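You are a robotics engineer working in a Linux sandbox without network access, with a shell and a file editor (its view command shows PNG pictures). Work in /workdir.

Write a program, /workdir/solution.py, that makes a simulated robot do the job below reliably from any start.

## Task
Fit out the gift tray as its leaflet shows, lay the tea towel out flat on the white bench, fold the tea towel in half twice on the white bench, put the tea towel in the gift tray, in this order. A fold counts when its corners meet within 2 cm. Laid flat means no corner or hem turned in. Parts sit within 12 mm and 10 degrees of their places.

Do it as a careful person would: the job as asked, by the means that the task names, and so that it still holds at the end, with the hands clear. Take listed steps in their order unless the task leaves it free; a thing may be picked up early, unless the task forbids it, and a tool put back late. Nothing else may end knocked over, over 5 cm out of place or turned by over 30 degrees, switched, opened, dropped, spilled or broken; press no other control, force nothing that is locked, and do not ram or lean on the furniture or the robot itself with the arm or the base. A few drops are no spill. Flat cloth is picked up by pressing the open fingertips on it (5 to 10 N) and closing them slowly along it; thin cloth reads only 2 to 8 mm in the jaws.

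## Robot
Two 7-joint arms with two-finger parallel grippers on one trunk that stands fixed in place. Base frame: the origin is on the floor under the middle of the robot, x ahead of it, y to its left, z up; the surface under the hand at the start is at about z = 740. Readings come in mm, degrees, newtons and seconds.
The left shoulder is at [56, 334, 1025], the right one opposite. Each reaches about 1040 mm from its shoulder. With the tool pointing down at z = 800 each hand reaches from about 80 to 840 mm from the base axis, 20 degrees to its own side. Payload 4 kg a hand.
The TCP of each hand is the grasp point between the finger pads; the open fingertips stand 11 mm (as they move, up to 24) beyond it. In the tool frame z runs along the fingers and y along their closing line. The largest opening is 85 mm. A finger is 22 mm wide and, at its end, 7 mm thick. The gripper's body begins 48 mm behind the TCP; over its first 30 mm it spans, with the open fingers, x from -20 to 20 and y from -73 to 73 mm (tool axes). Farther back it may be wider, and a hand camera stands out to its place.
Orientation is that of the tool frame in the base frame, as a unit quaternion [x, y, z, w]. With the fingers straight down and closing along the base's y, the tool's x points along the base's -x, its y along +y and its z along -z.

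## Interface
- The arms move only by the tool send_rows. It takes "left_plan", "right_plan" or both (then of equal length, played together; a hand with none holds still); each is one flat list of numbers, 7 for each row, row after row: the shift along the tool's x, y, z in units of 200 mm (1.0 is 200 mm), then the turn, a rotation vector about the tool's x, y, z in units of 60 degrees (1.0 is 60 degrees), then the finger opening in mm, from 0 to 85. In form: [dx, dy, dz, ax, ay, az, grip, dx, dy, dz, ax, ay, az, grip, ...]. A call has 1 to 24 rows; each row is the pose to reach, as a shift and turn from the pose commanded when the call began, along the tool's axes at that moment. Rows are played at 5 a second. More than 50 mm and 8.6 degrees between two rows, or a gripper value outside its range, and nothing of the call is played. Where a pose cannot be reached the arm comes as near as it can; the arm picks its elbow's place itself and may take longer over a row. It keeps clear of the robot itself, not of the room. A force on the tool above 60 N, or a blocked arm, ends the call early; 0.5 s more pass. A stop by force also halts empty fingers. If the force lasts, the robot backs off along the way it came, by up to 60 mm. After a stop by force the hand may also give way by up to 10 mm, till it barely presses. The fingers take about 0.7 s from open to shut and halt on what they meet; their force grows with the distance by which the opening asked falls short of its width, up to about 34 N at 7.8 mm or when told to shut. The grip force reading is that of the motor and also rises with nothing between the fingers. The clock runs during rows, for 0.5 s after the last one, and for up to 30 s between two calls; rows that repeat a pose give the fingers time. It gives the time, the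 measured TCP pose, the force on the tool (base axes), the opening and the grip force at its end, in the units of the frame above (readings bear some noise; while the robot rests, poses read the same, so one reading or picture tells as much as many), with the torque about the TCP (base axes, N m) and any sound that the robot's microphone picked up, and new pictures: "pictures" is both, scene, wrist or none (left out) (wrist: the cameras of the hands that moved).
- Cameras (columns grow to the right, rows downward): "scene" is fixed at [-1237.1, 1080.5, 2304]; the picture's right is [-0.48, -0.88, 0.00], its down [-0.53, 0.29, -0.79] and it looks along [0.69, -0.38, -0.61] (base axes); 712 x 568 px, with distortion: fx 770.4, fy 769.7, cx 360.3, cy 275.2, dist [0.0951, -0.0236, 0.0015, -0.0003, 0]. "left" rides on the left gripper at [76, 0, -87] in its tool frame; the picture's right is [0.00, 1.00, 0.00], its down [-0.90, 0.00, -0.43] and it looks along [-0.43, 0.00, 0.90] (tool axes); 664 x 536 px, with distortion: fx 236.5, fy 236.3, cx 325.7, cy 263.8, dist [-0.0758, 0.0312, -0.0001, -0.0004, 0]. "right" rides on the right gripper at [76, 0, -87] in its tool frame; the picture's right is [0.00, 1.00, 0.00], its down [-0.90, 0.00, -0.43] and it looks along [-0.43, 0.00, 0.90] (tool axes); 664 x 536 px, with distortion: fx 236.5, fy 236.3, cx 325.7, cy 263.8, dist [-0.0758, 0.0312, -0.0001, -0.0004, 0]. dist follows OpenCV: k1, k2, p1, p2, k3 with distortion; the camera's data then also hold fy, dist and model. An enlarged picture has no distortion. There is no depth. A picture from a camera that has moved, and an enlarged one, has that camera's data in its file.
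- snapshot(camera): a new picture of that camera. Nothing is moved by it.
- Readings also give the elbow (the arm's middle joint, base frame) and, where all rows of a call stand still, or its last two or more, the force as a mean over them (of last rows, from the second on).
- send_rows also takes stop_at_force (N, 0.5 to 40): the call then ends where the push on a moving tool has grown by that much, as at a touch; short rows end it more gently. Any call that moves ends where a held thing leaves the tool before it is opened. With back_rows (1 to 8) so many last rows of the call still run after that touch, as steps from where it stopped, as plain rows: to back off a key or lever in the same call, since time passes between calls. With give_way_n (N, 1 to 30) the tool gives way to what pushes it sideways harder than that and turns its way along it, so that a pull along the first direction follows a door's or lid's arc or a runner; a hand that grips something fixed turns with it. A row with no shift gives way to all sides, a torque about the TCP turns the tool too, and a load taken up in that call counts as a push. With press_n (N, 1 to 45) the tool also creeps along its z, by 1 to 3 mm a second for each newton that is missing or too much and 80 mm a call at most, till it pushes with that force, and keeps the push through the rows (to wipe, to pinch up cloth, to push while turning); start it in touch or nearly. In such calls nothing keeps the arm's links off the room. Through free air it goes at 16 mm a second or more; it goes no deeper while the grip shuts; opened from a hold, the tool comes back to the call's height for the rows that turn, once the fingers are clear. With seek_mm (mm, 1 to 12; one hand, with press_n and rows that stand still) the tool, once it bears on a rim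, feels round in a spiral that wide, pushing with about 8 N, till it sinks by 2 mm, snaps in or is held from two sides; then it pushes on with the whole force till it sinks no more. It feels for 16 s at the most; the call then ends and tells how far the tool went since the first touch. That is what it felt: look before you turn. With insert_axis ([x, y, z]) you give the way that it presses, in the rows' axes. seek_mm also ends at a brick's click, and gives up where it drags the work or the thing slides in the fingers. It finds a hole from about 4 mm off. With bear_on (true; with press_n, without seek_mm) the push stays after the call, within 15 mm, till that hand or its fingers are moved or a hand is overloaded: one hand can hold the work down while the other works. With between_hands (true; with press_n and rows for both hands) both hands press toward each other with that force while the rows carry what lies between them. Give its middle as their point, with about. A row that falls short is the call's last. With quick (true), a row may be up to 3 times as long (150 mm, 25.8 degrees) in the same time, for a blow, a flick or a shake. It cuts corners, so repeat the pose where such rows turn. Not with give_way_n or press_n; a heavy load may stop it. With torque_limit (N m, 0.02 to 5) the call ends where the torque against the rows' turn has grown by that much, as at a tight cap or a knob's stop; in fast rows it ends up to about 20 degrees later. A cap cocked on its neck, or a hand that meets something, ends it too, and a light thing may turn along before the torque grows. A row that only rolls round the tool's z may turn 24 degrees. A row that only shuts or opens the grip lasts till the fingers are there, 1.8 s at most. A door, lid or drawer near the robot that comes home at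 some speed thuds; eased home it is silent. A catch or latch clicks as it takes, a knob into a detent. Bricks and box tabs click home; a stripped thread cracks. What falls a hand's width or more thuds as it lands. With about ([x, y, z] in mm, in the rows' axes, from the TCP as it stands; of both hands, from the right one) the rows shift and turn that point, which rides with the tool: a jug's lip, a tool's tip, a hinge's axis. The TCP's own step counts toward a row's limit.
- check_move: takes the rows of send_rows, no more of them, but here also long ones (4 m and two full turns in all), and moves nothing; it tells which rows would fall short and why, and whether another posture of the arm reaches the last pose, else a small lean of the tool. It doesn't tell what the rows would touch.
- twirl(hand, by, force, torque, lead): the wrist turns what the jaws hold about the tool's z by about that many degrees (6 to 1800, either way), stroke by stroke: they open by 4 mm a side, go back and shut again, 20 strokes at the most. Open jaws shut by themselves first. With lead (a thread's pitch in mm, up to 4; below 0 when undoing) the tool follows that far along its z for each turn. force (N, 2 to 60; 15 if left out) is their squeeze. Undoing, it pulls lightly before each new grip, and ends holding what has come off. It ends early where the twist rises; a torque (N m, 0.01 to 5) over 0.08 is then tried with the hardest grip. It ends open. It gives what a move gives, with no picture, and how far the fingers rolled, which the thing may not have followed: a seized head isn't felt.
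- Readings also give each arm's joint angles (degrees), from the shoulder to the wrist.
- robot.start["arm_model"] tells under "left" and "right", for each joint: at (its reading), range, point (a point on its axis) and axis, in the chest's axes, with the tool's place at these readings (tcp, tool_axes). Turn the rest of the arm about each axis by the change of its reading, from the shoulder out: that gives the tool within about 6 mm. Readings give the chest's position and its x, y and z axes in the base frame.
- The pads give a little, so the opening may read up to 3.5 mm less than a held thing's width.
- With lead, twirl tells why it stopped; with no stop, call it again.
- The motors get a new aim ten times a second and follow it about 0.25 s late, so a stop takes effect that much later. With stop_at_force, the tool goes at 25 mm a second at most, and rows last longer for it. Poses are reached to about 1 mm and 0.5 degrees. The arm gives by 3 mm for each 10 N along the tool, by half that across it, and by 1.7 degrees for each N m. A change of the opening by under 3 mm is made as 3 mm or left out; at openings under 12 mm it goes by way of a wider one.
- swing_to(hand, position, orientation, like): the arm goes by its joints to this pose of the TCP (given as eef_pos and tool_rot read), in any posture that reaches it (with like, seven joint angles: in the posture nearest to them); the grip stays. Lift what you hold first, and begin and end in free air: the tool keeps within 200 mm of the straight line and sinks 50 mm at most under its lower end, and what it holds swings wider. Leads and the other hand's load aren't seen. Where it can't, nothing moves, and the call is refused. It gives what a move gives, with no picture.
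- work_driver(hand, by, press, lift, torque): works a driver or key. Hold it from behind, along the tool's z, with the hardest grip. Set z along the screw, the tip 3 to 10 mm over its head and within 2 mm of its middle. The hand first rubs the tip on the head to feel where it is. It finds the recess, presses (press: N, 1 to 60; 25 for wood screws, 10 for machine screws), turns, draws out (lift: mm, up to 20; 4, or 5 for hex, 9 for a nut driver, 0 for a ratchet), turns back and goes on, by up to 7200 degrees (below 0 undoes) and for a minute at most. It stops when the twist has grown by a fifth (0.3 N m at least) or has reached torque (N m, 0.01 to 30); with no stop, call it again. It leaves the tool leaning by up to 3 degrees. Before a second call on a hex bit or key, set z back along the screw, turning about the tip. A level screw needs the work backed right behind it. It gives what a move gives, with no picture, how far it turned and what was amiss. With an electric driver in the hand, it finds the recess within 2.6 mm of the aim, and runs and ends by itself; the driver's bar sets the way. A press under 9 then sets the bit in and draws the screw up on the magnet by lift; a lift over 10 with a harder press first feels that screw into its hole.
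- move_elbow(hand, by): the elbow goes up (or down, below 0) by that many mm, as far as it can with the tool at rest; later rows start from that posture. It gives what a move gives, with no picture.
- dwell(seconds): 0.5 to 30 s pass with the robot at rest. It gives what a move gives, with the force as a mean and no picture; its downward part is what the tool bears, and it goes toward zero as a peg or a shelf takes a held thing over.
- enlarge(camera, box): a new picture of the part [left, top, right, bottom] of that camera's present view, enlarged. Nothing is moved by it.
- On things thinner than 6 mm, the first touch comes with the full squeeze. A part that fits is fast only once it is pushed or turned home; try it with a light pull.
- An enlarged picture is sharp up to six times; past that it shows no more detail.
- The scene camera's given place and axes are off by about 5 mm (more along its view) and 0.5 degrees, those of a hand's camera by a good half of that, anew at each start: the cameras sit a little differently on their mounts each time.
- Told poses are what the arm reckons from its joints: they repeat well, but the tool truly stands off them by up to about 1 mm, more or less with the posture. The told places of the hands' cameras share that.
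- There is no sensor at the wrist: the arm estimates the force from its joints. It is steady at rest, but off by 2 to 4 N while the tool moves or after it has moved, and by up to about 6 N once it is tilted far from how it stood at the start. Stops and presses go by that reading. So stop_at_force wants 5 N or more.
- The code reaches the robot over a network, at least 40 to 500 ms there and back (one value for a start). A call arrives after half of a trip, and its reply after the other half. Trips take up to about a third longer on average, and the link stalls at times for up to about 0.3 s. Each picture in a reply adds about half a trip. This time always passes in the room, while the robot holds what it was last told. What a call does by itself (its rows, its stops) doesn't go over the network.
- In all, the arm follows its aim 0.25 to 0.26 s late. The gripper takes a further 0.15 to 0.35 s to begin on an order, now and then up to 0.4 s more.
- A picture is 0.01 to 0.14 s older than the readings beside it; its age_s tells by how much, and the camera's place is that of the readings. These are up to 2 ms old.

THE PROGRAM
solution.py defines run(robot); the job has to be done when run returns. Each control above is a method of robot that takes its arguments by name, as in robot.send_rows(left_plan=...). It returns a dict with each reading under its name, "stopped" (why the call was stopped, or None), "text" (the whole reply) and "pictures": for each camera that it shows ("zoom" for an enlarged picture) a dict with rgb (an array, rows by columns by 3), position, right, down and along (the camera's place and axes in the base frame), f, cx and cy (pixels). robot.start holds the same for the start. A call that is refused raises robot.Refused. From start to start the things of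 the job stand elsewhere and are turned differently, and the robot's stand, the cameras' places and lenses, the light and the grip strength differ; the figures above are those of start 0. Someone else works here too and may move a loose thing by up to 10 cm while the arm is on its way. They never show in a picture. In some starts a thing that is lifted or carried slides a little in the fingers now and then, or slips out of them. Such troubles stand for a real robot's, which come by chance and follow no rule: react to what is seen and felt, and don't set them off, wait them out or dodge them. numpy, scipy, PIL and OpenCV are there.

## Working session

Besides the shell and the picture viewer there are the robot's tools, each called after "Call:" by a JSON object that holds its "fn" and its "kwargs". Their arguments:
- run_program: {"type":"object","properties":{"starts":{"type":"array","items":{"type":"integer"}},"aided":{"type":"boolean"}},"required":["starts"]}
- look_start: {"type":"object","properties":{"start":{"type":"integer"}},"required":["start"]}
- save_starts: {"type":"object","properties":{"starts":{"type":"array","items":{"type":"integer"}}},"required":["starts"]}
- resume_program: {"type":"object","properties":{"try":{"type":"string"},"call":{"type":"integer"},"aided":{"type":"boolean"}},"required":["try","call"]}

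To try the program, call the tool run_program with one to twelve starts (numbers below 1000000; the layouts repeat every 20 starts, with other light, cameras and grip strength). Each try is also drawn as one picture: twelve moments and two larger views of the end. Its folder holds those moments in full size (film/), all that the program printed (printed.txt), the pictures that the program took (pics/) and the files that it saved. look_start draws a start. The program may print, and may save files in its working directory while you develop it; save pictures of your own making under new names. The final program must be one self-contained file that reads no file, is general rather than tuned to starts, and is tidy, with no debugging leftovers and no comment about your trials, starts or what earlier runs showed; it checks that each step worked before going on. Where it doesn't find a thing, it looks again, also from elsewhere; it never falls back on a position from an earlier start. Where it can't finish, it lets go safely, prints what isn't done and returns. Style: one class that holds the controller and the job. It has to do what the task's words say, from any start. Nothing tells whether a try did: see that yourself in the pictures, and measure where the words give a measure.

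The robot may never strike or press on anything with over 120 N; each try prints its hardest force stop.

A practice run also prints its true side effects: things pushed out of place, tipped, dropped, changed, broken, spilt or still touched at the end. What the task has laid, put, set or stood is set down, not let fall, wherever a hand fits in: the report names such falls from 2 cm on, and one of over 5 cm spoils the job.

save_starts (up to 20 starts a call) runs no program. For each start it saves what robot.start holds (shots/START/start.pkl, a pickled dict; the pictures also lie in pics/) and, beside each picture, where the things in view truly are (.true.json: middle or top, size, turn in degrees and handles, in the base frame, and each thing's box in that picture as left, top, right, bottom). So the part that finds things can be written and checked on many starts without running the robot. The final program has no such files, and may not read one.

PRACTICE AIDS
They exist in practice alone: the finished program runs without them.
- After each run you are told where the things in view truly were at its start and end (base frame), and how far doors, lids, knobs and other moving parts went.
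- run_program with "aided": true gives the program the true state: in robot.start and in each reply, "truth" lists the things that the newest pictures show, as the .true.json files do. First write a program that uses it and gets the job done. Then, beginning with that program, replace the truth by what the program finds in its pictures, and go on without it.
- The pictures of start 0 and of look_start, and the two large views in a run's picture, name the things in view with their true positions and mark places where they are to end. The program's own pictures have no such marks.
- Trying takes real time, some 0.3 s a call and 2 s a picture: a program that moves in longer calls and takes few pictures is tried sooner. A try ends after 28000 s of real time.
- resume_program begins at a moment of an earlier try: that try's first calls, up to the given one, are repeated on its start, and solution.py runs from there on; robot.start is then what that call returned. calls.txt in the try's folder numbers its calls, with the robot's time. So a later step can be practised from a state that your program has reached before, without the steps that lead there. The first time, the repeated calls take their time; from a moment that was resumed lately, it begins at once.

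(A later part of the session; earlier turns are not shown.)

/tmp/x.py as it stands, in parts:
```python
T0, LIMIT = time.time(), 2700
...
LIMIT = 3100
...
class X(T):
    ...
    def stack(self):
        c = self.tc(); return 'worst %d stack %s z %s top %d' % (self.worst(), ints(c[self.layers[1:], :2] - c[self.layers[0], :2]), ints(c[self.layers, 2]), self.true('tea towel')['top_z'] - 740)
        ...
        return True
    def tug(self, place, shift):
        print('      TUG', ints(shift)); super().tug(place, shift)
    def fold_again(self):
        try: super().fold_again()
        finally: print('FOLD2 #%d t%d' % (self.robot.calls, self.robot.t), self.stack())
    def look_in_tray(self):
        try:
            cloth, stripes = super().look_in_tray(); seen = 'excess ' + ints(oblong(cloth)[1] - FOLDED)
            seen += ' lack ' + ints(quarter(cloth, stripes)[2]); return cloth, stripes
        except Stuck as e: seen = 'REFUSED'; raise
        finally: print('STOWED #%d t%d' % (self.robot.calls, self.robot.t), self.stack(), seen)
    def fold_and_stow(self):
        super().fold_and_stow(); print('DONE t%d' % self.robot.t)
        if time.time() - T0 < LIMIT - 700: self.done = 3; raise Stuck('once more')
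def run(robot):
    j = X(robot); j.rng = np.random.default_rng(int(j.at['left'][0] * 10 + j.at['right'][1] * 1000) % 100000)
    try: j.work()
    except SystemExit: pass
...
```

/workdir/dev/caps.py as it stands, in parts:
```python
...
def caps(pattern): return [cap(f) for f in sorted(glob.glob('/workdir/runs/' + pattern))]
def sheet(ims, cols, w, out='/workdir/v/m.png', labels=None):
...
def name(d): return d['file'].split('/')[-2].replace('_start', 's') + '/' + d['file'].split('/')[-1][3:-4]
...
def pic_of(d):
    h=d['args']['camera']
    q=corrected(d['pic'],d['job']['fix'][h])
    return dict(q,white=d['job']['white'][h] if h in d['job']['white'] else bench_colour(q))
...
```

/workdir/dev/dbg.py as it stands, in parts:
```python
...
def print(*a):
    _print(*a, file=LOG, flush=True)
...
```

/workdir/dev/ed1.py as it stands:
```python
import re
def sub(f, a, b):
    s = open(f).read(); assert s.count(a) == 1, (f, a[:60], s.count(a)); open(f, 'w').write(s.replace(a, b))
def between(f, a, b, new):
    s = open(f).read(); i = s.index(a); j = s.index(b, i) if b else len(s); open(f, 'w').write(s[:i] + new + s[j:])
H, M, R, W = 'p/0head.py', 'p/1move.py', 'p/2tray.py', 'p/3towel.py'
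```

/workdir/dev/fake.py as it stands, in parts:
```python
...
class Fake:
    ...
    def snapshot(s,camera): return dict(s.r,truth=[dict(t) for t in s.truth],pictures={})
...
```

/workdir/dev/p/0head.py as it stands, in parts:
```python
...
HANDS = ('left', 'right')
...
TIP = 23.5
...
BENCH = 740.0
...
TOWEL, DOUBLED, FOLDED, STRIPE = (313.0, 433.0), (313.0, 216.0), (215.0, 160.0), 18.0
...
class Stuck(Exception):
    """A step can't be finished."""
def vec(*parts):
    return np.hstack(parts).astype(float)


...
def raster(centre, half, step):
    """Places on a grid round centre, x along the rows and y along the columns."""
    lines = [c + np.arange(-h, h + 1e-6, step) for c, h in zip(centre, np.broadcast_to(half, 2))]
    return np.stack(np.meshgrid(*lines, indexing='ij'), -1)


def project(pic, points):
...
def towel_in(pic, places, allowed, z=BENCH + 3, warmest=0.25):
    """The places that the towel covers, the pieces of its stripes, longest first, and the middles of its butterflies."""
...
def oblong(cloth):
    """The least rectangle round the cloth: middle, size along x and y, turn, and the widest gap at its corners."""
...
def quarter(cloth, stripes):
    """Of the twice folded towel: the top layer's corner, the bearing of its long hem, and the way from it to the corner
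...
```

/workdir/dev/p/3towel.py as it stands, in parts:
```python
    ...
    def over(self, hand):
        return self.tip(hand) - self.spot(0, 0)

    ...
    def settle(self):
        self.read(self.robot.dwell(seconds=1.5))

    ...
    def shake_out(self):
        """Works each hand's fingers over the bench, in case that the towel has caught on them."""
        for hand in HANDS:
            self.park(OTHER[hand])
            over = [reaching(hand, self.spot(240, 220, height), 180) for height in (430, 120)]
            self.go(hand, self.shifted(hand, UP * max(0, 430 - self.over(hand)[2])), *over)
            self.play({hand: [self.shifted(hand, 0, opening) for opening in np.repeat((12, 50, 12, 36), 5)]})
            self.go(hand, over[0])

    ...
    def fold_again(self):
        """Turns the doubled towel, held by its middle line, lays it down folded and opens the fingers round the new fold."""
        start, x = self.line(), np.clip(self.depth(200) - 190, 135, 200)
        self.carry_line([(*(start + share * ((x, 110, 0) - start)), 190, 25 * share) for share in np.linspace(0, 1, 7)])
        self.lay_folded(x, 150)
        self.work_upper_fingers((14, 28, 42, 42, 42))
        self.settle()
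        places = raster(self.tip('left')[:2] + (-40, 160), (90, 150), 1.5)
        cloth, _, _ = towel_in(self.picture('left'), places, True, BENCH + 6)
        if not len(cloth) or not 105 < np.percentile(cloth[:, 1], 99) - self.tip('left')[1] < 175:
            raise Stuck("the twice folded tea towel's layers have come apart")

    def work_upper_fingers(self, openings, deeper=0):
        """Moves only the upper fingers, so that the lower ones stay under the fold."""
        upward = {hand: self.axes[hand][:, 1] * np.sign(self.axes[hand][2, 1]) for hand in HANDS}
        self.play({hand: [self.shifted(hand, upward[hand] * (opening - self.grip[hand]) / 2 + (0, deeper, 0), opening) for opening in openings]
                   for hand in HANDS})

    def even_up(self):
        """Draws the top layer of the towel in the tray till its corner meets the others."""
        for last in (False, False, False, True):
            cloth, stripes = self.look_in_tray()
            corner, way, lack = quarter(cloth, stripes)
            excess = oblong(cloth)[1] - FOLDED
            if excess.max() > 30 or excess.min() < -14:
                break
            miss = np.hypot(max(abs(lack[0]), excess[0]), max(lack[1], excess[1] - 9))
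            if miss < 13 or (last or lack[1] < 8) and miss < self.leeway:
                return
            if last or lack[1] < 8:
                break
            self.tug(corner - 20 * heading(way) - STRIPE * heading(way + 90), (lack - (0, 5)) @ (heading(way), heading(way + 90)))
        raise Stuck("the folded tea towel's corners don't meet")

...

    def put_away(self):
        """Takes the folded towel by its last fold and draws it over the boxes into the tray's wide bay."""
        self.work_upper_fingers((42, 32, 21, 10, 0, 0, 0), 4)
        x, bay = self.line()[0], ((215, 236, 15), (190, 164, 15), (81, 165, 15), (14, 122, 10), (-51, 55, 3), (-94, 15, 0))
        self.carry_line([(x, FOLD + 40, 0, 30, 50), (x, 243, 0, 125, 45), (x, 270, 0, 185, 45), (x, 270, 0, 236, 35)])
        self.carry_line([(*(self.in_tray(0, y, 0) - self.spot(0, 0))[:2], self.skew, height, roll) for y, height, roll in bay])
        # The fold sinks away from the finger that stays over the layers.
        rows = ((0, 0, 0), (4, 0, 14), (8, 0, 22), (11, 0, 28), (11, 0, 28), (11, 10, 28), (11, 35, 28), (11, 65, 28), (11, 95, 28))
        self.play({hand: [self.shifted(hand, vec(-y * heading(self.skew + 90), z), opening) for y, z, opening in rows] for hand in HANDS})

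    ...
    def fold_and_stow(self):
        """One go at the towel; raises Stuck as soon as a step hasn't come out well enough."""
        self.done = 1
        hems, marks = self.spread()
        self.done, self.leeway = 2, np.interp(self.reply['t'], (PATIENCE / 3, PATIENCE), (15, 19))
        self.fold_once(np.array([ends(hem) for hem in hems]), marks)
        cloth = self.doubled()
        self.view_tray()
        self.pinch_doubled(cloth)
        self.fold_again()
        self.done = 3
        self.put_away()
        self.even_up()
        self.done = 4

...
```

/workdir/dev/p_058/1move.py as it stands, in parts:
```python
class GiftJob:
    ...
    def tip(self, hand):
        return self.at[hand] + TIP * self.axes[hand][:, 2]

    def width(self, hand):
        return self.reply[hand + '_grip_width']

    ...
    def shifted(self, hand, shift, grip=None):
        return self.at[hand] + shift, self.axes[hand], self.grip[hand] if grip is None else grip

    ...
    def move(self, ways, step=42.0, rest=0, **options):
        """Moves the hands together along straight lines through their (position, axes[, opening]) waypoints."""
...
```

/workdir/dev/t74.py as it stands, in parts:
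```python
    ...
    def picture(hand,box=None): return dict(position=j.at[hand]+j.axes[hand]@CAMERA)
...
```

View /workdir/v/m.png

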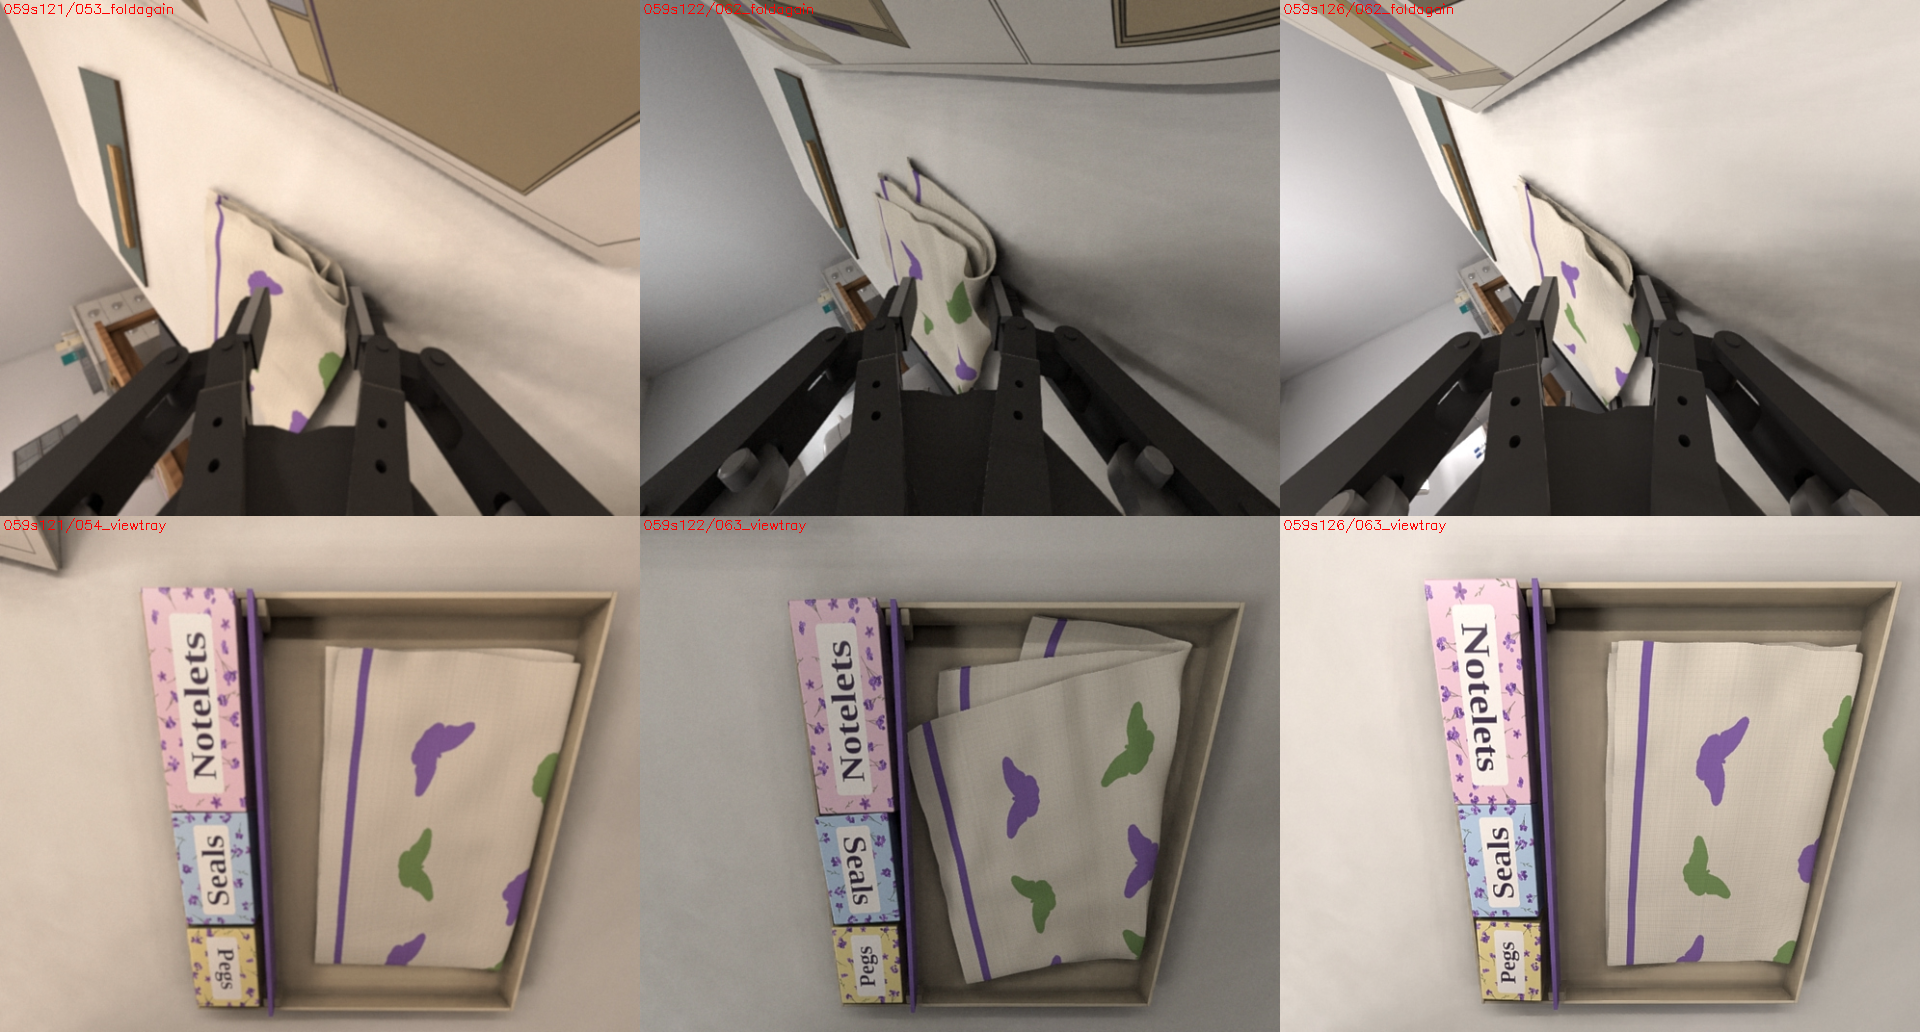

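```bash
cd /workdir/dev; cat > v9.py <<'EOF'
from caps import *
D=caps('059_start*/cap*foldagain*')
ims=[];lab=[]
for d in D:
    q=pic_of(d); im=cv2.resize(np.ascontiguousarray(d['pic']['rgb'][200:380,240:420]),None,fx=4,fy=4,interpolation=cv2.INTER_CUBIC)
    j=d['job']; at=j['at']['left']; ax=j['axes']['left']; tip=at+TIP*ax[:,2]; print(tip-vec(j['edge'],j['side'],740), ax[:,2])
    x=tip[0]+8
    for y in range(90,171,10):
        for z in range(0,41,10):
            u=project(q,np.array([[x,j['side']+y,740.+z]]))[0]; u=((u-(240,200)+.5)*4).astype(int)
            cv2.circle(im,tuple(map(int,u)),2,(255,0,0) if z else (0,0,255),-1)
            if z==0: cv2.putText(im,str(y),tuple(map(int,u+(4,4))),0,.45,(0,0,255),1)
    ims.append(im); lab.append(name(d))
sheet(ims,3,660,labels=lab)
EOF
python3 v9.py; sed -n 146,151p p/0head.py
```

```text
[283.2 142.7  20.2] [-0.1  0.6 -0.8]
[275.6 140.5  23.3] [-0.3  0.7 -0.6]
[291.1 139.3  24.9] [-0.3  0.7 -0.6]
def hull(opening):
    """The hand's outermost points in the tool's frame: fingertips, knuckles, body and camera."""
    rings = ((0, 11, opening / 2 + 7, 21), (0, 14, opening / 2 + 24, -22), (0, 20, opening / 2 + 38, -48), (76, 22, 26, -72))
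    return np.array([(middle + i * x, j * y, z) for middle, x, y, z in rings for i in (-1, 1) for j in (-1, 1)])
```

View /workdir/v/m.png

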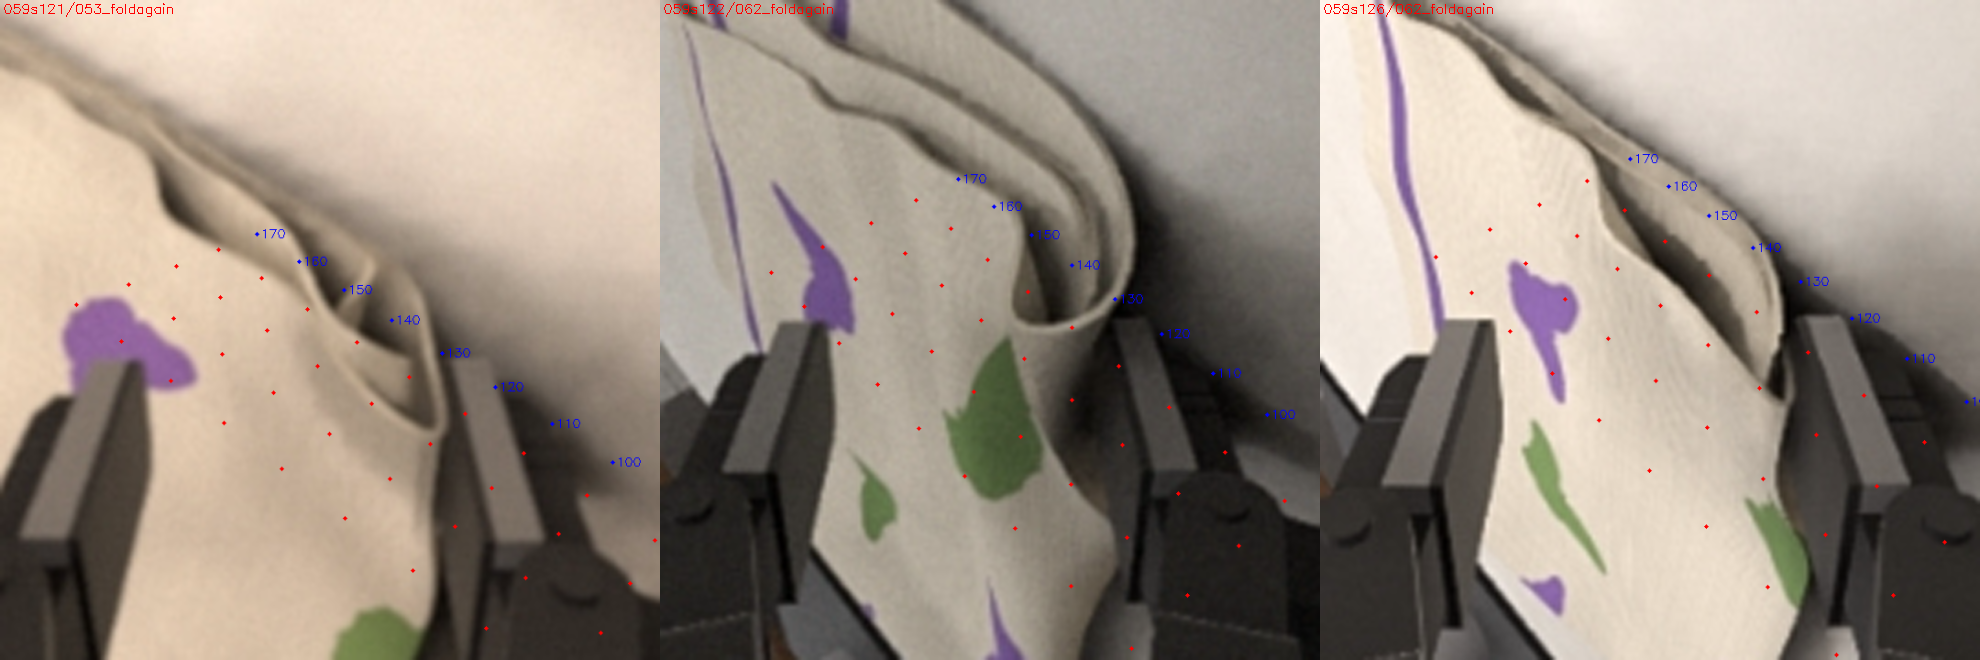

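```bash
cd /workdir/dev; cat > /tmp/e.py <<'EOF'
from ed1 import *
sub(W, """        self.work_upper_fingers((14, 28, 42, 42, 42))
        self.settle()
        places = raster(self.tip('left')[:2] + (-40, 160), (90, 150), 1.5)
        cloth, _, _ = towel_in(self.picture('left'), places, True, BENCH + 6)
        if not len(cloth) or not 105 < np.percentile(cloth[:, 1], 99) - self.tip('left')[1] < 175:
""", """        self.work_upper_fingers((14, 28, 42, 42, 42))
        fold = self.tip('left')[:2]
        self.move({hand: [self.shifted(hand, vec(0, -self.back, 0))] for hand in HANDS}, step=5)
        self.settle()
        cloth, _, _ = towel_in(self.picture('left'), raster(fold + (-40, 160), (90, 150), 1.5), True, BENCH + 6)
        if not len(cloth) or not 105 < np.percentile(cloth[:, 1], 99) - fold[1] < 175:
""")
sub(W, """        self.work_upper_fingers((42, 32, 21, 10, 0, 0, 0), 4)
""", """        self.move({hand: [self.shifted(hand, vec(0, self.back + 4, 0))] for hand in HANDS}, step=5)
        self.work_upper_fingers((42, 32, 21, 10, 0, 0, 0))
""")
sub(W, "def work_upper_fingers(self, openings, deeper=0):", "def work_upper_fingers(self, openings):")
sub(W, "(opening - self.grip[hand]) / 2 + (0, deeper, 0), opening)", "(opening - self.grip[hand]) / 2, opening)")
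between(W, "    def even_up(self):", "    def put_away(self):", '''    def check_stowed(self):
        """Checks that the towel lies in the tray with its corners together."""
        cloth, stripes = self.look_in_tray()
        lack, excess = quarter(cloth, stripes)[2], oblong(cloth)[1] - FOLDED
        if excess.min() < -14 or np.hypot(max(abs(lack[0]), excess[0]), max(lack[1], excess[1] - 9)) > self.leeway:
            raise Stuck("the folded tea towel's corners don't meet")

''')
sub(W, "        self.even_up()\n", "        self.check_stowed()\n")
sub(W, "max(0, 430 - self.over(hand)[2])), *over)", "max(0, 200 - self.over(hand)[2])), *over)")
G = 'g9.py'
between(G, "    def tug(self", "    def look_in_tray", '''    def fold_again(self):
        self.back = int(self.rng.choice((0, 12, 18, 18)))
        try: super().fold_again()
        finally: print('FOLD2 #%d t%d' % (self.robot.calls, self.robot.t), 'back', self.back, self.stack())
        if self.back: self.picture('right')
        if time.time() - T0 > LIMIT - 800 and self.rng.random() < 0.5: print('EXIT back', self.back); raise SystemExit
    def work_upper_fingers(self, openings):
        if not openings[-1]: self.picture('left')
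        super().work_upper_fingers(openings)
        if not openings[-1]: print('      REGRIP w %.1f %.1f' % (self.width('left'), self.width('right')))
        else: self.picture('left'); print('      OPENED', self.stack())
    def carry_line(self, way):
        super().carry_line(way)
        if way[-1][3] == 236: self.robot.tag = 'lifted'; self.robot.snapshot(camera='left'); print('      LIFTED w %.1f %.1f' % (self.width('left'), self.width('right')), self.stack())
''')
EOF
PYTHONPATH=. python3 /tmp/e.py; cat fbase.py g9.py > /tmp/x.py; ./mk.sh /tmp/x.py; python3 t74.py 2>&1 | tail -24; sed -n 1,200p dbg.py | head -80
```

```text
STUCK the folded tea towel's corners don't meet
380 -130 340 left 362 1 (('unfurl:1293', 'l'), (24, -34, [399, 357, 1083])) (('shake_out:1287', 'l'), (21, 51, [483, -230, 962])) {} UP {}
STUCK the folded tea towel's corners don't meet
380 20 370 left 396 1 (('unfurl:1293', 'l'), (21, -46, [398, 432, 1083])) {} UP {'fold_once:1397': 85, 'fold_once:1399': 99, 'put_away:1467': 80, 'put_away:1468': 84}
STUCK the folded tea towel's corners don't meet
430 -130 330 left 367 1 (('unfurl:1293', 'l'), (17, -40, [432, 367, 1119])) (('shake_out:1287', 'l'), (21, 47, [531, -228, 962])) {} UP {}
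STUCK the folded tea towel's corners don't meet
430 -30 340 left 390 1 (('unfurl:1293', 'l'), (16, -50, [437, 409, 1142])) (('shake_out:1287', 'l'), (25, 43, [534, -132, 962])) {} UP {}
STUCK the folded tea towel's corners don't meet
480 -80 400 left 370 1 (('shake_out:1287', 'l'), (25, 42, [580, -179, 962])) {} UP {}
STUCK the folded tea towel's corners don't meet
480 20 345 left 395 1 (('smooth:1280', 'r'), (18, -45, [597, 212, 842])) (('shake_out:1287', 'l'), (24, 37, [583, -82, 963])) {} UP {'put_away:1467': 69, 'put_away:1468': 74}
STUCK the folded tea towel's corners don't meet
380 -130 400 left 363 1 (('unfurl:1293', 'l'), (24, -34, [399, 357, 1083])) (('shake_out:1287', 'l'), (22, 51, [484, -230, 962])) {} UP {'fold_once:1397': 93}
STUCK the folded tea towel's corners don't meet
480 -130 400 left 368 1 (('shake_out:1287', 'l'), (22, 43, [579, -227, 962])) {} UP {}
STUCK the folded tea towel's corners don't meet
480 -130 340 left 367 1 (('shake_out:1287', 'l'), (22, 43, [579, -227, 962])) {} UP {}
STUCK the folded tea towel's corners don't meet
480 -80 400 left 370 1 (('shake_out:1287', 'l'), (20, 41, [581, -178, 962])) {} UP {}
STUCK the folded tea towel's corners don't meet
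430 20 318 left 395 1 (('unfurl:1293', 'l'), (15, -52, [437, 427, 1142])) (('shake_out:1287', 'l'), (18, 40, [535, -83, 962])) {} UP {'put_away:1467': 81, 'put_away:1468': 86}
STUCK the folded tea towel's corners don't meet
380 20 340 left 394 1 (('unfurl:1293', 'l'), (21, -46, [398, 432, 1083])) {} UP {'bring_in_reach:1383': 83, 'fold_once:1397': 99, 'put_away:1467': 73, 'put_away:1468': 80}

import pickle, time, sys
np.set_printoptions(precision=1, suppress=True, linewidth=200)
LOG = open('log.txt', 'w')
_print = print
def print(*a):
    _print(*a, file=LOG, flush=True)
SHORT = {'purple card divider': 'div', 'pink notelet box': 'pink', 'blue seal box': 'blue', 'yellow peg box': 'yellow', 'gift tray': 'tray', 'tea towel': 'towel', 'gift set leaflet': 'leaflet', 'gift parts board': 'board'}
class Spy:
    def __init__(self, robot):
        self.r = robot; self.start = robot.start; self.Refused = robot.Refused; self.truth = {}; self.n = 0; self.tag = ''; self.calls = 0; self.job = None; self.t = 0
        self.take(robot.start)
    def take(self, r):
        self.t = r.get('t', self.t)
        for t in r.get('truth') or []:
            if 'centre' in t:
                o = self.truth.get(t['name'])
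                if o and t['name'] != 'tea towel' and (np.linalg.norm(np.subtract(o['centre'], t['centre'])) > 2.5 or abs(o.get('tilt', 0) - t.get('tilt', 0)) > 2):
                    print('      [%s %s y%d t%d]' % (SHORT.get(t['name']), np.array(t['centre'], int), t.get('yaw', 0), t.get('tilt', 0)))
                self.truth[t['name']] = t
    def __getattr__(self, name):
        f = getattr(self.r, name)
        def call(**k):
            try: r = f(**k)
            except self.Refused as e:
                print('   refused', name, str(e)[:200]); raise
            self.take(r); self.calls += 1
            if time.time() - T0 > LIMIT: print("TIME UP"); raise SystemExit
            if r.get('stopped'): print('   #%d stopped:' % self.calls, r['stopped'][:110].split("; the comm")[0][8:])
            for cam, p in (r.get('pictures') or {}).items():
                self.n += 1
                q = dict(p); q['rgb'] = cv2.imencode('.jpg', np.ascontiguousarray(p['rgb']), [cv2.IMWRITE_JPEG_QUALITY, 98, cv2.IMWRITE_JPEG_SAMPLING_FACTOR, cv2.IMWRITE_JPEG_SAMPLING_FACTOR_444])[1]
                keep = {a: b for a, b in vars(self.job).items() if a not in ('robot', 'reply')}
                pickle.dump(dict(pic=q, truth=dict(self.truth), tag=self.tag, args=k, job=keep, call=self.calls), open('cap%03d_%s.pkl' % (self.n, self.tag), 'wb'))
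            return r
        return call
def brief(x):
    if isinstance(x, (tuple, list)): return '(' + ' '.join(brief(y) for y in x) + ')'
    if isinstance(x, dict): return '{..}' if 'rgb' in x or len(x) > 4 else '{' + ' '.join('%s:%s' % (k[0], brief(v)) for k, v in x.items()) + '}'
    if isinstance(x, np.ndarray): return str(x) if x.size < 5 else 'R(y%.1f t%.0f)' % (bearing(x[:, 0]), np.degrees(np.arccos(min(1, abs(x[2, 2]))))) if x.shape == (3, 3) else str(x.round().astype(int).tolist()) if x.size <= 12 else 'arr'
    if isinstance(x, (float, np.floating)): return '%.1f' % x
    return str(x)[:60]
class Dbg(GiftJob):
    def __init__(self, robot):
        super().__init__(Spy(robot)); self.robot.job = self
    def true(self, name): return self.robot.truth.get(name)
    def picture(self, hand, box=None):
        f = sys._getframe(1)
        while f.f_code.co_name in ('view', '<listcomp>', 'traced', 'overviews'): f = f.f_back
        self.robot.tag = f.f_code.co_name.replace('_', '')
        return super().picture(hand, box)
    def scene(self, tag):
        self.robot.tag = tag; self.robot.snapshot(camera='scene')
    def show(self, tag, h):
        s = self.reply
        print('#%d' % self.robot.calls, tag, 't', s['t'], h[0], self.tip(h).round(1), 'F', s[h + '_wrist_force'], 'w', s[h + '_grip_width'], 'gf', s[h + '_grasp_force'])
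    def play(self, paths, **o):
        ok = super().play(paths, **o)
        if not ok and not self.reply['stopped']:
            for h, p in paths.items(): print('   #%d short' % self.robot.calls, h, self.at[h].round(), 'for', p[-1][0].round(), np.round(self.reply[h + '_joint angles']))
        return ok
    def corners(self):
        t = self.true('tea towel')
        if not t: return
        c = np.array(t['own_corners'])
        print('     true', c.astype(int).tolist(), t['lies_open'], 'top', t['top_z'])
        return c
def trace(*names):
    for n in names:
        def make(n):
            f = getattr(Dbg, n)
            def traced(self, *a, **k):
                r = f(self, *a, **k)
                print('#%d t%d' % (self.robot.calls, self.robot.t), n, brief(a)[:110], '->', brief(r)[:150], *(('tray', self.tray, brief(self.skew)) if n in ('rim_seen', 'survey') else ()))
                return r
            setattr(Dbg, n, traced)
        make(n)
T0, LIMIT = time.time(), 2400
```

Call:
{"fn": "run_program", "kwargs": {"starts": [142,148,149,151,152,153,154,155,156,157,158,159], "aided": true}}

```text
start 142: the program ran to its end; ended at 1983 s after 808 calls; force stops 0; side effects: gt towel is still touched; picture: runs/060_start142/film.png
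truly, at the start (base frame, mm): purple card divider middle [387.0, 601.0, 767.0], turned -92.0 degrees; pink notelet box middle [252.0, 705.0, 767.0], turned -6.0 degrees; blue seal box middle [545.0, 704.0, 767.0], turned 108.0 degrees; yellow peg box middle [338.0, 694.0, 767.0], turned -23.0 degrees; tea towel middle [399.0, 358.0, 757.0], its own corners [[361.0, 432.0, 741.0], [284.0, 304.0, 741.0], [514.0, 323.0, 741.0], [405.0, 466.0, 741.0]], 27% lying open; white bench top [580.0, 280.0, 740.0], turned -90.0 degrees; gift tray top [380.0, -62.0, 744.0], turned -90.0 degrees; gift tray middle [380.0, -30.0, 755.0], turned -90.0 degrees; gift parts board middle [389.0, 646.0, 748.0], turned -92.0 degrees; gift set leaflet middle [657.0, 279.0, 873.0], turned -89.0 degrees
truly, at the end (base frame, mm): purple card divider middle [353.0, 32.0, 765.0], turned -85.0 degrees; pink notelet box middle [426.0, 72.0, 765.0], turned -88.0 degrees; blue seal box middle [333.0, 64.0, 765.0], turned 95.0 degrees; yellow peg box middle [252.0, 56.0, 765.0], turned -85.0 degrees; tea towel middle [471.0, 269.0, 1208.0], its own corners [[460.0, 447.0, 1290.0], [488.0, 256.0, 1149.0], [479.0, 124.0, 1280.0], [454.0, 365.0, 1098.0]], 19% lying open; white bench top [580.0, 280.0, 740.0], turned -90.0 degrees; gift tray top [361.0, -70.0, 744.0], turned -85.0 degrees

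start 148: the program ran to its end; ended at 1417 s after 696 calls; force stops 0; side effects: gt towel is still touched; picture: runs/060_start148/film.png
truly, at the start (base frame, mm): purple card divider middle [433.0, 514.0, 767.0], turned -84.0 degrees; pink notelet box middle [326.0, 581.0, 767.0], turned -84.0 degrees; blue seal box middle [523.0, 626.0, 767.0], turned 170.0 degrees; yellow peg box middle [437.0, 592.0, 767.0], turned -84.0 degrees; tea towel middle [479.0, 272.0, 762.0], its own corners [[464.0, 355.0, 741.0], [371.0, 254.0, 741.0], [587.0, 214.0, 750.0], [538.0, 391.0, 741.0]], 29% lying open; white bench top [630.0, 180.0, 740.0], turned -90.0 degrees; gift tray top [430.0, -162.0, 744.0], turned -90.0 degrees; gift set leaflet middle [681.0, 237.0, 873.0], turned -87.0 degrees; gift tray middle [430.0, -130.0, 755.0], turned -90.0 degrees; gift parts board middle [428.0, 559.0, 748.0], turned -84.0 degrees
truly, at the end (base frame, mm): purple card divider middle [426.0, -58.0, 765.0], turned -90.0 degrees; pink notelet box middle [503.0, -23.0, 765.0], turned -92.0 degrees; blue seal box middle [409.0, -23.0, 765.0], turned 91.0 degrees; yellow peg box middle [336.0, -24.0, 765.0], turned -90.0 degrees; tea towel middle [393.0, 203.0, 744.0], its own corners [[496.0, 276.0, 751.0], [481.0, 278.0, 741.0], [497.0, 273.0, 742.0], [477.0, 257.0, 741.0]], 26% lying open; white bench top [630.0, 180.0, 740.0], turned -90.0 degrees; gift tray top [427.0, -160.0, 744.0], turned -90.0 degrees; gift set leaflet middle [691.0, 233.0, 873.0], turned -88.0 degrees; gift tray middle [427.0, -128.0, 755.0], turned -90.0 degrees; gift parts board middle [428.0, 564.0, 748.0], turned -86.0 degrees

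start 149: the program ran to its end; ended at 1844 s after 763 calls; force stops 0; side effects: gt towel is still touched; picture: runs/060_start149/film.png
truly, at the start (base frame, mm): purple card divider middle [387.0, 651.0, 767.0], turned -92.0 degrees; pink notelet box middle [266.0, 740.0, 767.0], turned 8.0 degrees; blue seal box middle [505.0, 750.0, 767.0], turned -120.0 degrees; yellow peg box middle [365.0, 706.0, 767.0], turned -166.0 degrees; tea towel middle [412.0, 385.0, 754.0], its own corners [[371.0, 465.0, 741.0], [300.0, 344.0, 741.0], [546.0, 329.0, 741.0], [460.0, 511.0, 745.0]], 31% lying open; white bench top [580.0, 330.0, 740.0], turned -90.0 degrees; gift tray top [380.0, -12.0, 744.0], turned -90.0 degrees; gift tray middle [380.0, 20.0, 755.0], turned -90.0 degrees; gift parts board middle [388.0, 696.0, 748.0], turned -92.0 degrees; gift set leaflet middle [658.0, 377.0, 873.0], turned -98.0 degrees
truly, at the end (base frame, mm): purple card divider middle [380.0, 89.0, 765.0], turned -90.0 degrees; pink notelet box middle [455.0, 123.0, 765.0], turned 91.0 degrees; blue seal box middle [361.0, 124.0, 765.0], turned -87.0 degrees; yellow peg box middle [287.0, 123.0, 765.0], turned -90.0 degrees; tea towel middle [506.0, 217.0, 1301.0], its own corners [[570.0, 196.0, 1055.0], [491.0, 151.0, 1296.0], [528.0, 175.0, 1529.0], [497.0, 183.0, 1139.0]], 8% lying open; white bench top [580.0, 330.0, 740.0], turned -90.0 degrees; gift tray top [380.0, -13.0, 744.0], turned -90.0 degrees; gift set leaflet middle [658.0, 377.0, 873.0], turned -98.0 degrees; dispenser leaflet middle [884.0, 330.0, 1533.0], turned -90.0 degrees

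start 151: the program ran to its end; ended at 1890 s after 815 calls; force stops 0; side effects: none; picture: runs/060_start151/film.png
truly, at the start (base frame, mm): purple card divider middle [498.0, 581.0, 767.0], turned -87.0 degrees; pink notelet box middle [387.0, 672.0, 767.0], turned -22.0 degrees; blue seal box middle [637.0, 655.0, 767.0], turned -112.0 degrees; yellow peg box middle [510.0, 682.0, 767.0], turned 85.0 degrees; tea towel middle [563.0, 304.0, 755.0], its own corners [[542.0, 392.0, 741.0], [435.0, 291.0, 741.0], [684.0, 249.0, 741.0], [631.0, 422.0, 743.0]], 30% lying open; white bench top [680.0, 230.0, 740.0], turned -90.0 degrees; gift tray top [480.0, -112.0, 744.0], turned -90.0 degrees; gift tray middle [480.0, -80.0, 755.0], turned -90.0 degrees; gift set leaflet middle [805.0, 111.0, 873.0], turned -87.0 degrees; gift parts board middle [496.0, 626.0, 748.0], turned -87.0 degrees
truly, at the end (base frame, mm): purple card divider middle [479.0, -10.0, 765.0], turned -90.0 degrees; pink notelet box middle [556.0, 23.0, 765.0], turned -89.0 degrees; blue seal box middle [461.0, 24.0, 765.0], turned -91.0 degrees; yellow peg box middle [388.0, 22.0, 765.0], turned 91.0 degrees; tea towel middle [482.0, 249.0, 744.0], its own corners [[582.0, 317.0, 741.0], [586.0, 325.0, 742.0], [586.0, 329.0, 745.0], [582.0, 322.0, 756.0]], 26% lying open; white bench top [680.0, 230.0, 740.0], turned -90.0 degrees; gift tray top [480.0, -113.0, 744.0], turned -90.0 degrees; gift set leaflet middle [805.0, 111.0, 873.0], turned -87.0 degrees; gift tray middle [480.0, -81.0, 755.0], turned -90.0 degrees

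start 152: the program ran to its end; ended at 1848 s after 840 calls; force stops 0; side effects: none; picture: runs/060_start152/film.png
truly, at the start (base frame, mm): purple card divider middle [423.0, 514.0, 767.0], turned -91.0 degrees; pink notelet box middle [303.0, 635.0, 767.0], turned -45.0 degrees; blue seal box middle [513.0, 581.0, 767.0], turned -169.0 degrees; yellow peg box middle [413.0, 640.0, 766.0], turned 117.0 degrees; tea towel middle [542.0, 261.0, 760.0], its own corners [[508.0, 332.0, 741.0], [424.0, 210.0, 741.0], [652.0, 229.0, 798.0], [583.0, 386.0, 741.0]], 27% lying open; white bench top [630.0, 180.0, 740.0], turned -90.0 degrees; gift tray top [430.0, -162.0, 744.0], turned -90.0 degrees; gift tray middle [430.0, -130.0, 755.0], turned -90.0 degrees; gift set leaflet middle [712.0, 171.0, 873.0], turned -98.0 degrees; gift parts board middle [424.0, 559.0, 748.0], turned -91.0 degrees
truly, at the end (base frame, mm): purple card divider middle [436.0, -59.0, 765.0], turned -91.0 degrees; pink notelet box middle [512.0, -27.0, 765.0], turned -89.0 degrees; blue seal box middle [419.0, -25.0, 765.0], turned -91.0 degrees; yellow peg box middle [345.0, -25.0, 765.0], turned 89.0 degrees; tea towel middle [403.0, 228.0, 742.0], its own corners [[256.0, 350.0, 741.0], [241.0, 319.0, 746.0], [555.0, 321.0, 748.0], [571.0, 330.0, 741.0]], 54% lying open; white bench top [630.0, 180.0, 740.0], turned -90.0 degrees; gift tray top [435.0, -161.0, 744.0], turned -91.0 degrees; gift tray middle [435.0, -130.0, 755.0], turned -91.0 degrees; gift set leaflet middle [712.0, 171.0, 873.0], turned -98.0 degrees

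start 153: the program ran to its end; ended at 2042 s after 834 calls; force stops 0; side effects: gt towel is still touched; picture: runs/060_start153/film.png
truly, at the start (base frame, mm): purple card divider middle [431.0, 510.0, 767.0], turned -95.0 degrees; pink notelet box middle [331.0, 603.0, 767.0], turned 56.0 degrees; blue seal box middle [547.0, 563.0, 767.0], turned -74.0 degrees; yellow peg box middle [450.0, 586.0, 767.0], turned -95.0 degrees; tea towel middle [495.0, 286.0, 757.0], its own corners [[460.0, 358.0, 741.0], [380.0, 245.0, 741.0], [616.0, 236.0, 741.0], [542.0, 408.0, 742.0]], 30% lying open; white bench top [630.0, 180.0, 740.0], turned -90.0 degrees; gift tray top [430.0, -162.0, 744.0], turned -90.0 degrees; gift tray middle [430.0, -130.0, 755.0], turned -90.0 degrees; gift set leaflet middle [750.0, 176.0, 873.0], turned -82.0 degrees; gift parts board middle [435.0, 555.0, 748.0], turned -95.0 degrees
truly, at the end (base frame, mm): purple card divider middle [427.0, -64.0, 765.0], turned -89.0 degrees; pink notelet box middle [502.0, -27.0, 765.0], turned 91.0 degrees; blue seal box middle [409.0, -28.0, 765.0], turned -90.0 degrees; yellow peg box middle [330.0, -33.0, 765.0], turned -88.0 degrees; tea towel middle [430.0, 200.0, 745.0], its own corners [[533.0, 281.0, 741.0], [515.0, 255.0, 746.0], [530.0, 268.0, 741.0], [537.0, 278.0, 741.0]], 26% lying open; white bench top [630.0, 180.0, 740.0], turned -90.0 degrees; gift tray top [429.0, -166.0, 744.0], turned -89.0 degrees; gift set leaflet middle [750.0, 176.0, 873.0], turned -82.0 degrees; gift tray middle [429.0, -134.0, 755.0], turned -89.0 degrees; gift parts board middle [435.0, 555.0, 748.0], turned -95.0 degrees

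start 154: the program ran to its end; ended at 2090 s after 923 calls; force stops 0; side effects: gt towel is still touched; picture: runs/060_start154/film.png
truly, at the start (base frame, mm): purple card divider middle [396.0, 527.0, 767.0], turned -89.0 degrees; pink notelet box middle [271.0, 624.0, 767.0], turned -123.0 degrees; blue seal box middle [509.0, 606.0, 767.0], turned -89.0 degrees; yellow peg box middle [419.0, 605.0, 767.0], turned -112.0 degrees; tea towel middle [472.0, 266.0, 755.0], its own corners [[438.0, 342.0, 741.0], [365.0, 222.0, 741.0], [595.0, 228.0, 752.0], [509.0, 380.0, 741.0]], 30% lying open; white bench top [580.0, 180.0, 740.0], turned -90.0 degrees; gift tray top [380.0, -162.0, 744.0], turned -90.0 degrees; gift tray middle [380.0, -130.0, 755.0], turned -90.0 degrees; gift set leaflet middle [685.0, 143.0, 873.0], turned -95.0 degrees; gift parts board middle [395.0, 572.0, 748.0], turned -89.0 degrees
truly, at the end (base frame, mm): purple card divider middle [380.0, -61.0, 765.0], turned -90.0 degrees; pink notelet box middle [457.0, -28.0, 765.0], turned -90.0 degrees; blue seal box middle [363.0, -27.0, 765.0], turned -90.0 degrees; yellow peg box middle [289.0, -27.0, 765.0], turned -89.0 degrees; tea towel middle [141.0, 273.0, 954.0], its own corners [[143.0, 475.0, 816.0], [112.0, 82.0, 791.0], [208.0, 109.0, 1039.0], [146.0, 387.0, 1073.0]], 23% lying open; white bench top [580.0, 180.0, 740.0], turned -90.0 degrees; gift tray top [380.0, -163.0, 744.0], turned -90.0 degrees; gift parts board middle [395.0, 572.0, 748.0], turned -89.0 degrees

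start 155: the program ran to its end; ended at 529 s after 263 calls; force stops 0; side effects: gt pegs broken; picture: runs/060_start155/film.png
truly, at the start (base frame, mm): purple card divider middle [506.0, 668.0, 767.0], turned -90.0 degrees; pink notelet box middle [375.0, 786.0, 767.0], turned 163.0 degrees; blue seal box middle [608.0, 724.0, 767.0], turned -176.0 degrees; yellow peg box middle [518.0, 745.0, 767.0], turned -90.0 degrees; tea towel middle [489.0, 368.0, 759.0], its own corners [[449.0, 442.0, 741.0], [381.0, 313.0, 741.0], [602.0, 341.0, 787.0], [515.0, 497.0, 741.0]], 26% lying open; gift tray top [480.0, -12.0, 744.0], turned -90.0 degrees; gift tray middle [480.0, 20.0, 755.0], turned -90.0 degrees; gift set leaflet middle [689.0, 400.0, 873.0], turned -101.0 degrees; gift parts board middle [506.0, 713.0, 748.0], turned -90.0 degrees
truly, at the end (base frame, mm): purple card divider middle [481.0, 92.0, 765.0], turned -90.0 degrees; pink notelet box middle [558.0, 127.0, 765.0], turned 91.0 degrees; blue seal box middle [465.0, 126.0, 765.0], turned -90.0 degrees; yellow peg box middle [481.0, -41.0, 767.0], turned 90.0 degrees; tea towel middle [490.0, 368.0, 759.0], its own corners [[449.0, 442.0, 741.0], [381.0, 313.0, 741.0], [608.0, 336.0, 783.0], [515.0, 497.0, 741.0]], 27% lying open; gift tray top [481.0, -10.0, 744.0], turned -90.0 degrees; gift tray middle [482.0, 22.0, 755.0], turned -90.0 degrees

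start 156: the program ran to its end; ended at 2022 s after 852 calls; force stops 0; side effects: gt towel is still touched; picture: runs/060_start156/film.png
truly, at the start (base frame, mm): purple card divider middle [435.0, 615.0, 767.0], turned -90.0 degrees; pink notelet box middle [276.0, 703.0, 767.0], turned 21.0 degrees; blue seal box middle [567.0, 671.0, 767.0], turned -117.0 degrees; yellow peg box middle [453.0, 716.0, 767.0], turned 135.0 degrees; tea towel middle [518.0, 319.0, 766.0], its own corners [[494.0, 394.0, 741.0], [421.0, 271.0, 741.0], [613.0, 277.0, 836.0], [558.0, 426.0, 741.0]], 23% lying open; gift tray top [430.0, -62.0, 744.0], turned -90.0 degrees; gift parts board middle [435.0, 660.0, 748.0], turned -90.0 degrees; gift tray middle [430.0, -30.0, 755.0], turned -90.0 degrees
truly, at the end (base frame, mm): purple card divider middle [431.0, 40.0, 765.0], turned -90.0 degrees; pink notelet box middle [509.0, 74.0, 765.0], turned 90.0 degrees; blue seal box middle [416.0, 75.0, 765.0], turned -90.0 degrees; yellow peg box middle [340.0, 75.0, 765.0], turned 90.0 degrees; tea towel middle [402.0, 343.0, 749.0], its own corners [[504.0, 194.0, 741.0], [542.0, 522.0, 744.0], [242.0, 539.0, 741.0], [284.0, 151.0, 756.0]], 77% lying open; gift tray top [431.0, -62.0, 744.0], turned -90.0 degrees; gift set leaflet middle [663.0, 362.0, 873.0], turned -91.0 degrees; gift parts board middle [435.0, 660.0, 748.0], turned -90.0 degrees; gift tray middle [432.0, -30.0, 755.0], turned -90.0 degrees

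start 157: the program ran to its end; ended at 1627 s after 667 calls; force stops 0; side effects: none; picture: runs/060_start157/film.png
truly, at the start (base frame, mm): purple card divider middle [453.0, 518.0, 767.0], turned -89.0 degrees; pink notelet box middle [305.0, 628.0, 767.0], turned 0.0 degrees; blue seal box middle [602.0, 574.0, 767.0], turned -113.0 degrees; yellow peg box middle [472.0, 568.0, 767.0], turned 9.0 degrees; tea towel middle [457.0, 187.0, 758.0], its own corners [[418.0, 261.0, 741.0], [351.0, 130.0, 741.0], [570.0, 156.0, 742.0], [472.0, 316.0, 745.0]], 27% lying open; white bench top [630.0, 180.0, 740.0], turned -90.0 degrees; gift tray top [430.0, -162.0, 744.0], turned -90.0 degrees; gift tray middle [430.0, -130.0, 755.0], turned -90.0 degrees; gift set leaflet middle [746.0, 218.0, 873.0], turned -104.0 degrees; gift parts board middle [452.0, 563.0, 748.0], turned -89.0 degrees
truly, at the end (base frame, mm): purple card divider middle [429.0, -60.0, 765.0], turned -90.0 degrees; pink notelet box middle [505.0, -25.0, 765.0], turned -91.0 degrees; blue seal box middle [412.0, -25.0, 765.0], turned -90.0 degrees; yellow peg box middle [339.0, -25.0, 765.0], turned 90.0 degrees; tea towel middle [430.0, 200.0, 744.0], its own corners [[531.0, 265.0, 741.0], [537.0, 280.0, 741.0], [534.0, 282.0, 743.0], [524.0, 272.0, 748.0]], 26% lying open; white bench top [630.0, 180.0, 740.0], turned -90.0 degrees; gift tray top [429.0, -162.0, 744.0], turned -90.0 degrees; gift set leaflet middle [746.0, 218.0, 873.0], turned -104.0 degrees; gift tray middle [429.0, -130.0, 755.0], turned -90.0 degrees

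start 158: the program ran to its end; ended at 1781 s after 808 calls; force stops 0; side effects: none; picture: runs/060_start158/film.png
truly, at the start (base frame, mm): purple card divider middle [420.0, 527.0, 767.0], turned -82.0 degrees; pink notelet box middle [310.0, 588.0, 767.0], turned -82.0 degrees; blue seal box middle [545.0, 638.0, 767.0], turned -62.0 degrees; yellow peg box middle [426.0, 628.0, 767.0], turned -170.0 degrees; tea towel middle [391.0, 265.0, 758.0], its own corners [[370.0, 344.0, 741.0], [276.0, 230.0, 741.0], [494.0, 195.0, 741.0], [436.0, 368.0, 741.0]], 27% lying open; white bench top [580.0, 180.0, 740.0], turned -90.0 degrees; gift tray top [380.0, -162.0, 744.0], turned -90.0 degrees; gift tray middle [380.0, -130.0, 755.0], turned -90.0 degrees; gift set leaflet middle [662.0, 79.0, 873.0], turned -91.0 degrees; gift parts board middle [414.0, 571.0, 748.0], turned -82.0 degrees
truly, at the end (base frame, mm): purple card divider middle [379.0, -61.0, 765.0], turned -90.0 degrees; pink notelet box middle [455.0, -26.0, 765.0], turned -90.0 degrees; blue seal box middle [362.0, -26.0, 765.0], turned -90.0 degrees; yellow peg box middle [289.0, -27.0, 765.0], turned -91.0 degrees; tea towel middle [381.0, 236.0, 742.0], its own corners [[221.0, 448.0, 741.0], [232.0, 27.0, 741.0], [539.0, 52.0, 741.0], [531.0, 451.0, 742.0]], 95% lying open; white bench top [580.0, 180.0, 740.0], turned -90.0 degrees; gift tray top [379.0, -163.0, 744.0], turned -90.0 degrees; gift set leaflet middle [662.0, 79.0, 873.0], turned -91.0 degrees; gift parts board middle [414.0, 571.0, 748.0], turned -82.0 degrees; gift tray middle [379.0, -131.0, 755.0], turned -90.0 degrees

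start 159: the program ran to its end; ended at 2040 s after 846 calls; force stops 0; side effects: none; picture: runs/060_start159/film.png
truly, at the start (base frame, mm): purple card divider middle [397.0, 615.0, 767.0], turned -94.0 degrees; pink notelet box middle [293.0, 722.0, 767.0], turned -170.0 degrees; blue seal box middle [536.0, 697.0, 767.0], turned 68.0 degrees; yellow peg box middle [415.0, 690.0, 767.0], turned -94.0 degrees; tea towel middle [412.0, 359.0, 759.0], its own corners [[363.0, 431.0, 741.0], [306.0, 296.0, 741.0], [541.0, 321.0, 741.0], [429.0, 489.0, 744.0]], 27% lying open; white bench top [580.0, 280.0, 740.0], turned -90.0 degrees; gift tray top [380.0, -62.0, 744.0], turned -90.0 degrees; gift tray middle [380.0, -30.0, 755.0], turned -90.0 degrees; gift set leaflet middle [677.0, 318.0, 873.0], turned -89.0 degrees; gift parts board middle [400.0, 659.0, 748.0], turned -94.0 degrees
truly, at the end (base frame, mm): purple card divider middle [379.0, 39.0, 765.0], turned -90.0 degrees; pink notelet box middle [455.0, 72.0, 765.0], turned -91.0 degrees; blue seal box middle [363.0, 72.0, 765.0], turned 89.0 degrees; yellow peg box middle [286.0, 72.0, 765.0], turned -90.0 degrees; tea towel middle [355.0, 323.0, 742.0], its own corners [[515.0, 425.0, 745.0], [507.0, 421.0, 753.0], [194.0, 421.0, 743.0], [202.0, 431.0, 744.0]], 51% lying open; white bench top [580.0, 280.0, 740.0], turned -90.0 degrees; gift tray top [378.0, -64.0, 744.0], turned -90.0 degrees; gift set leaflet middle [677.0, 318.0, 873.0], turned -89.0 degrees; gift tray middle [379.0, -32.0, 755.0], turned -90.0 degrees
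```

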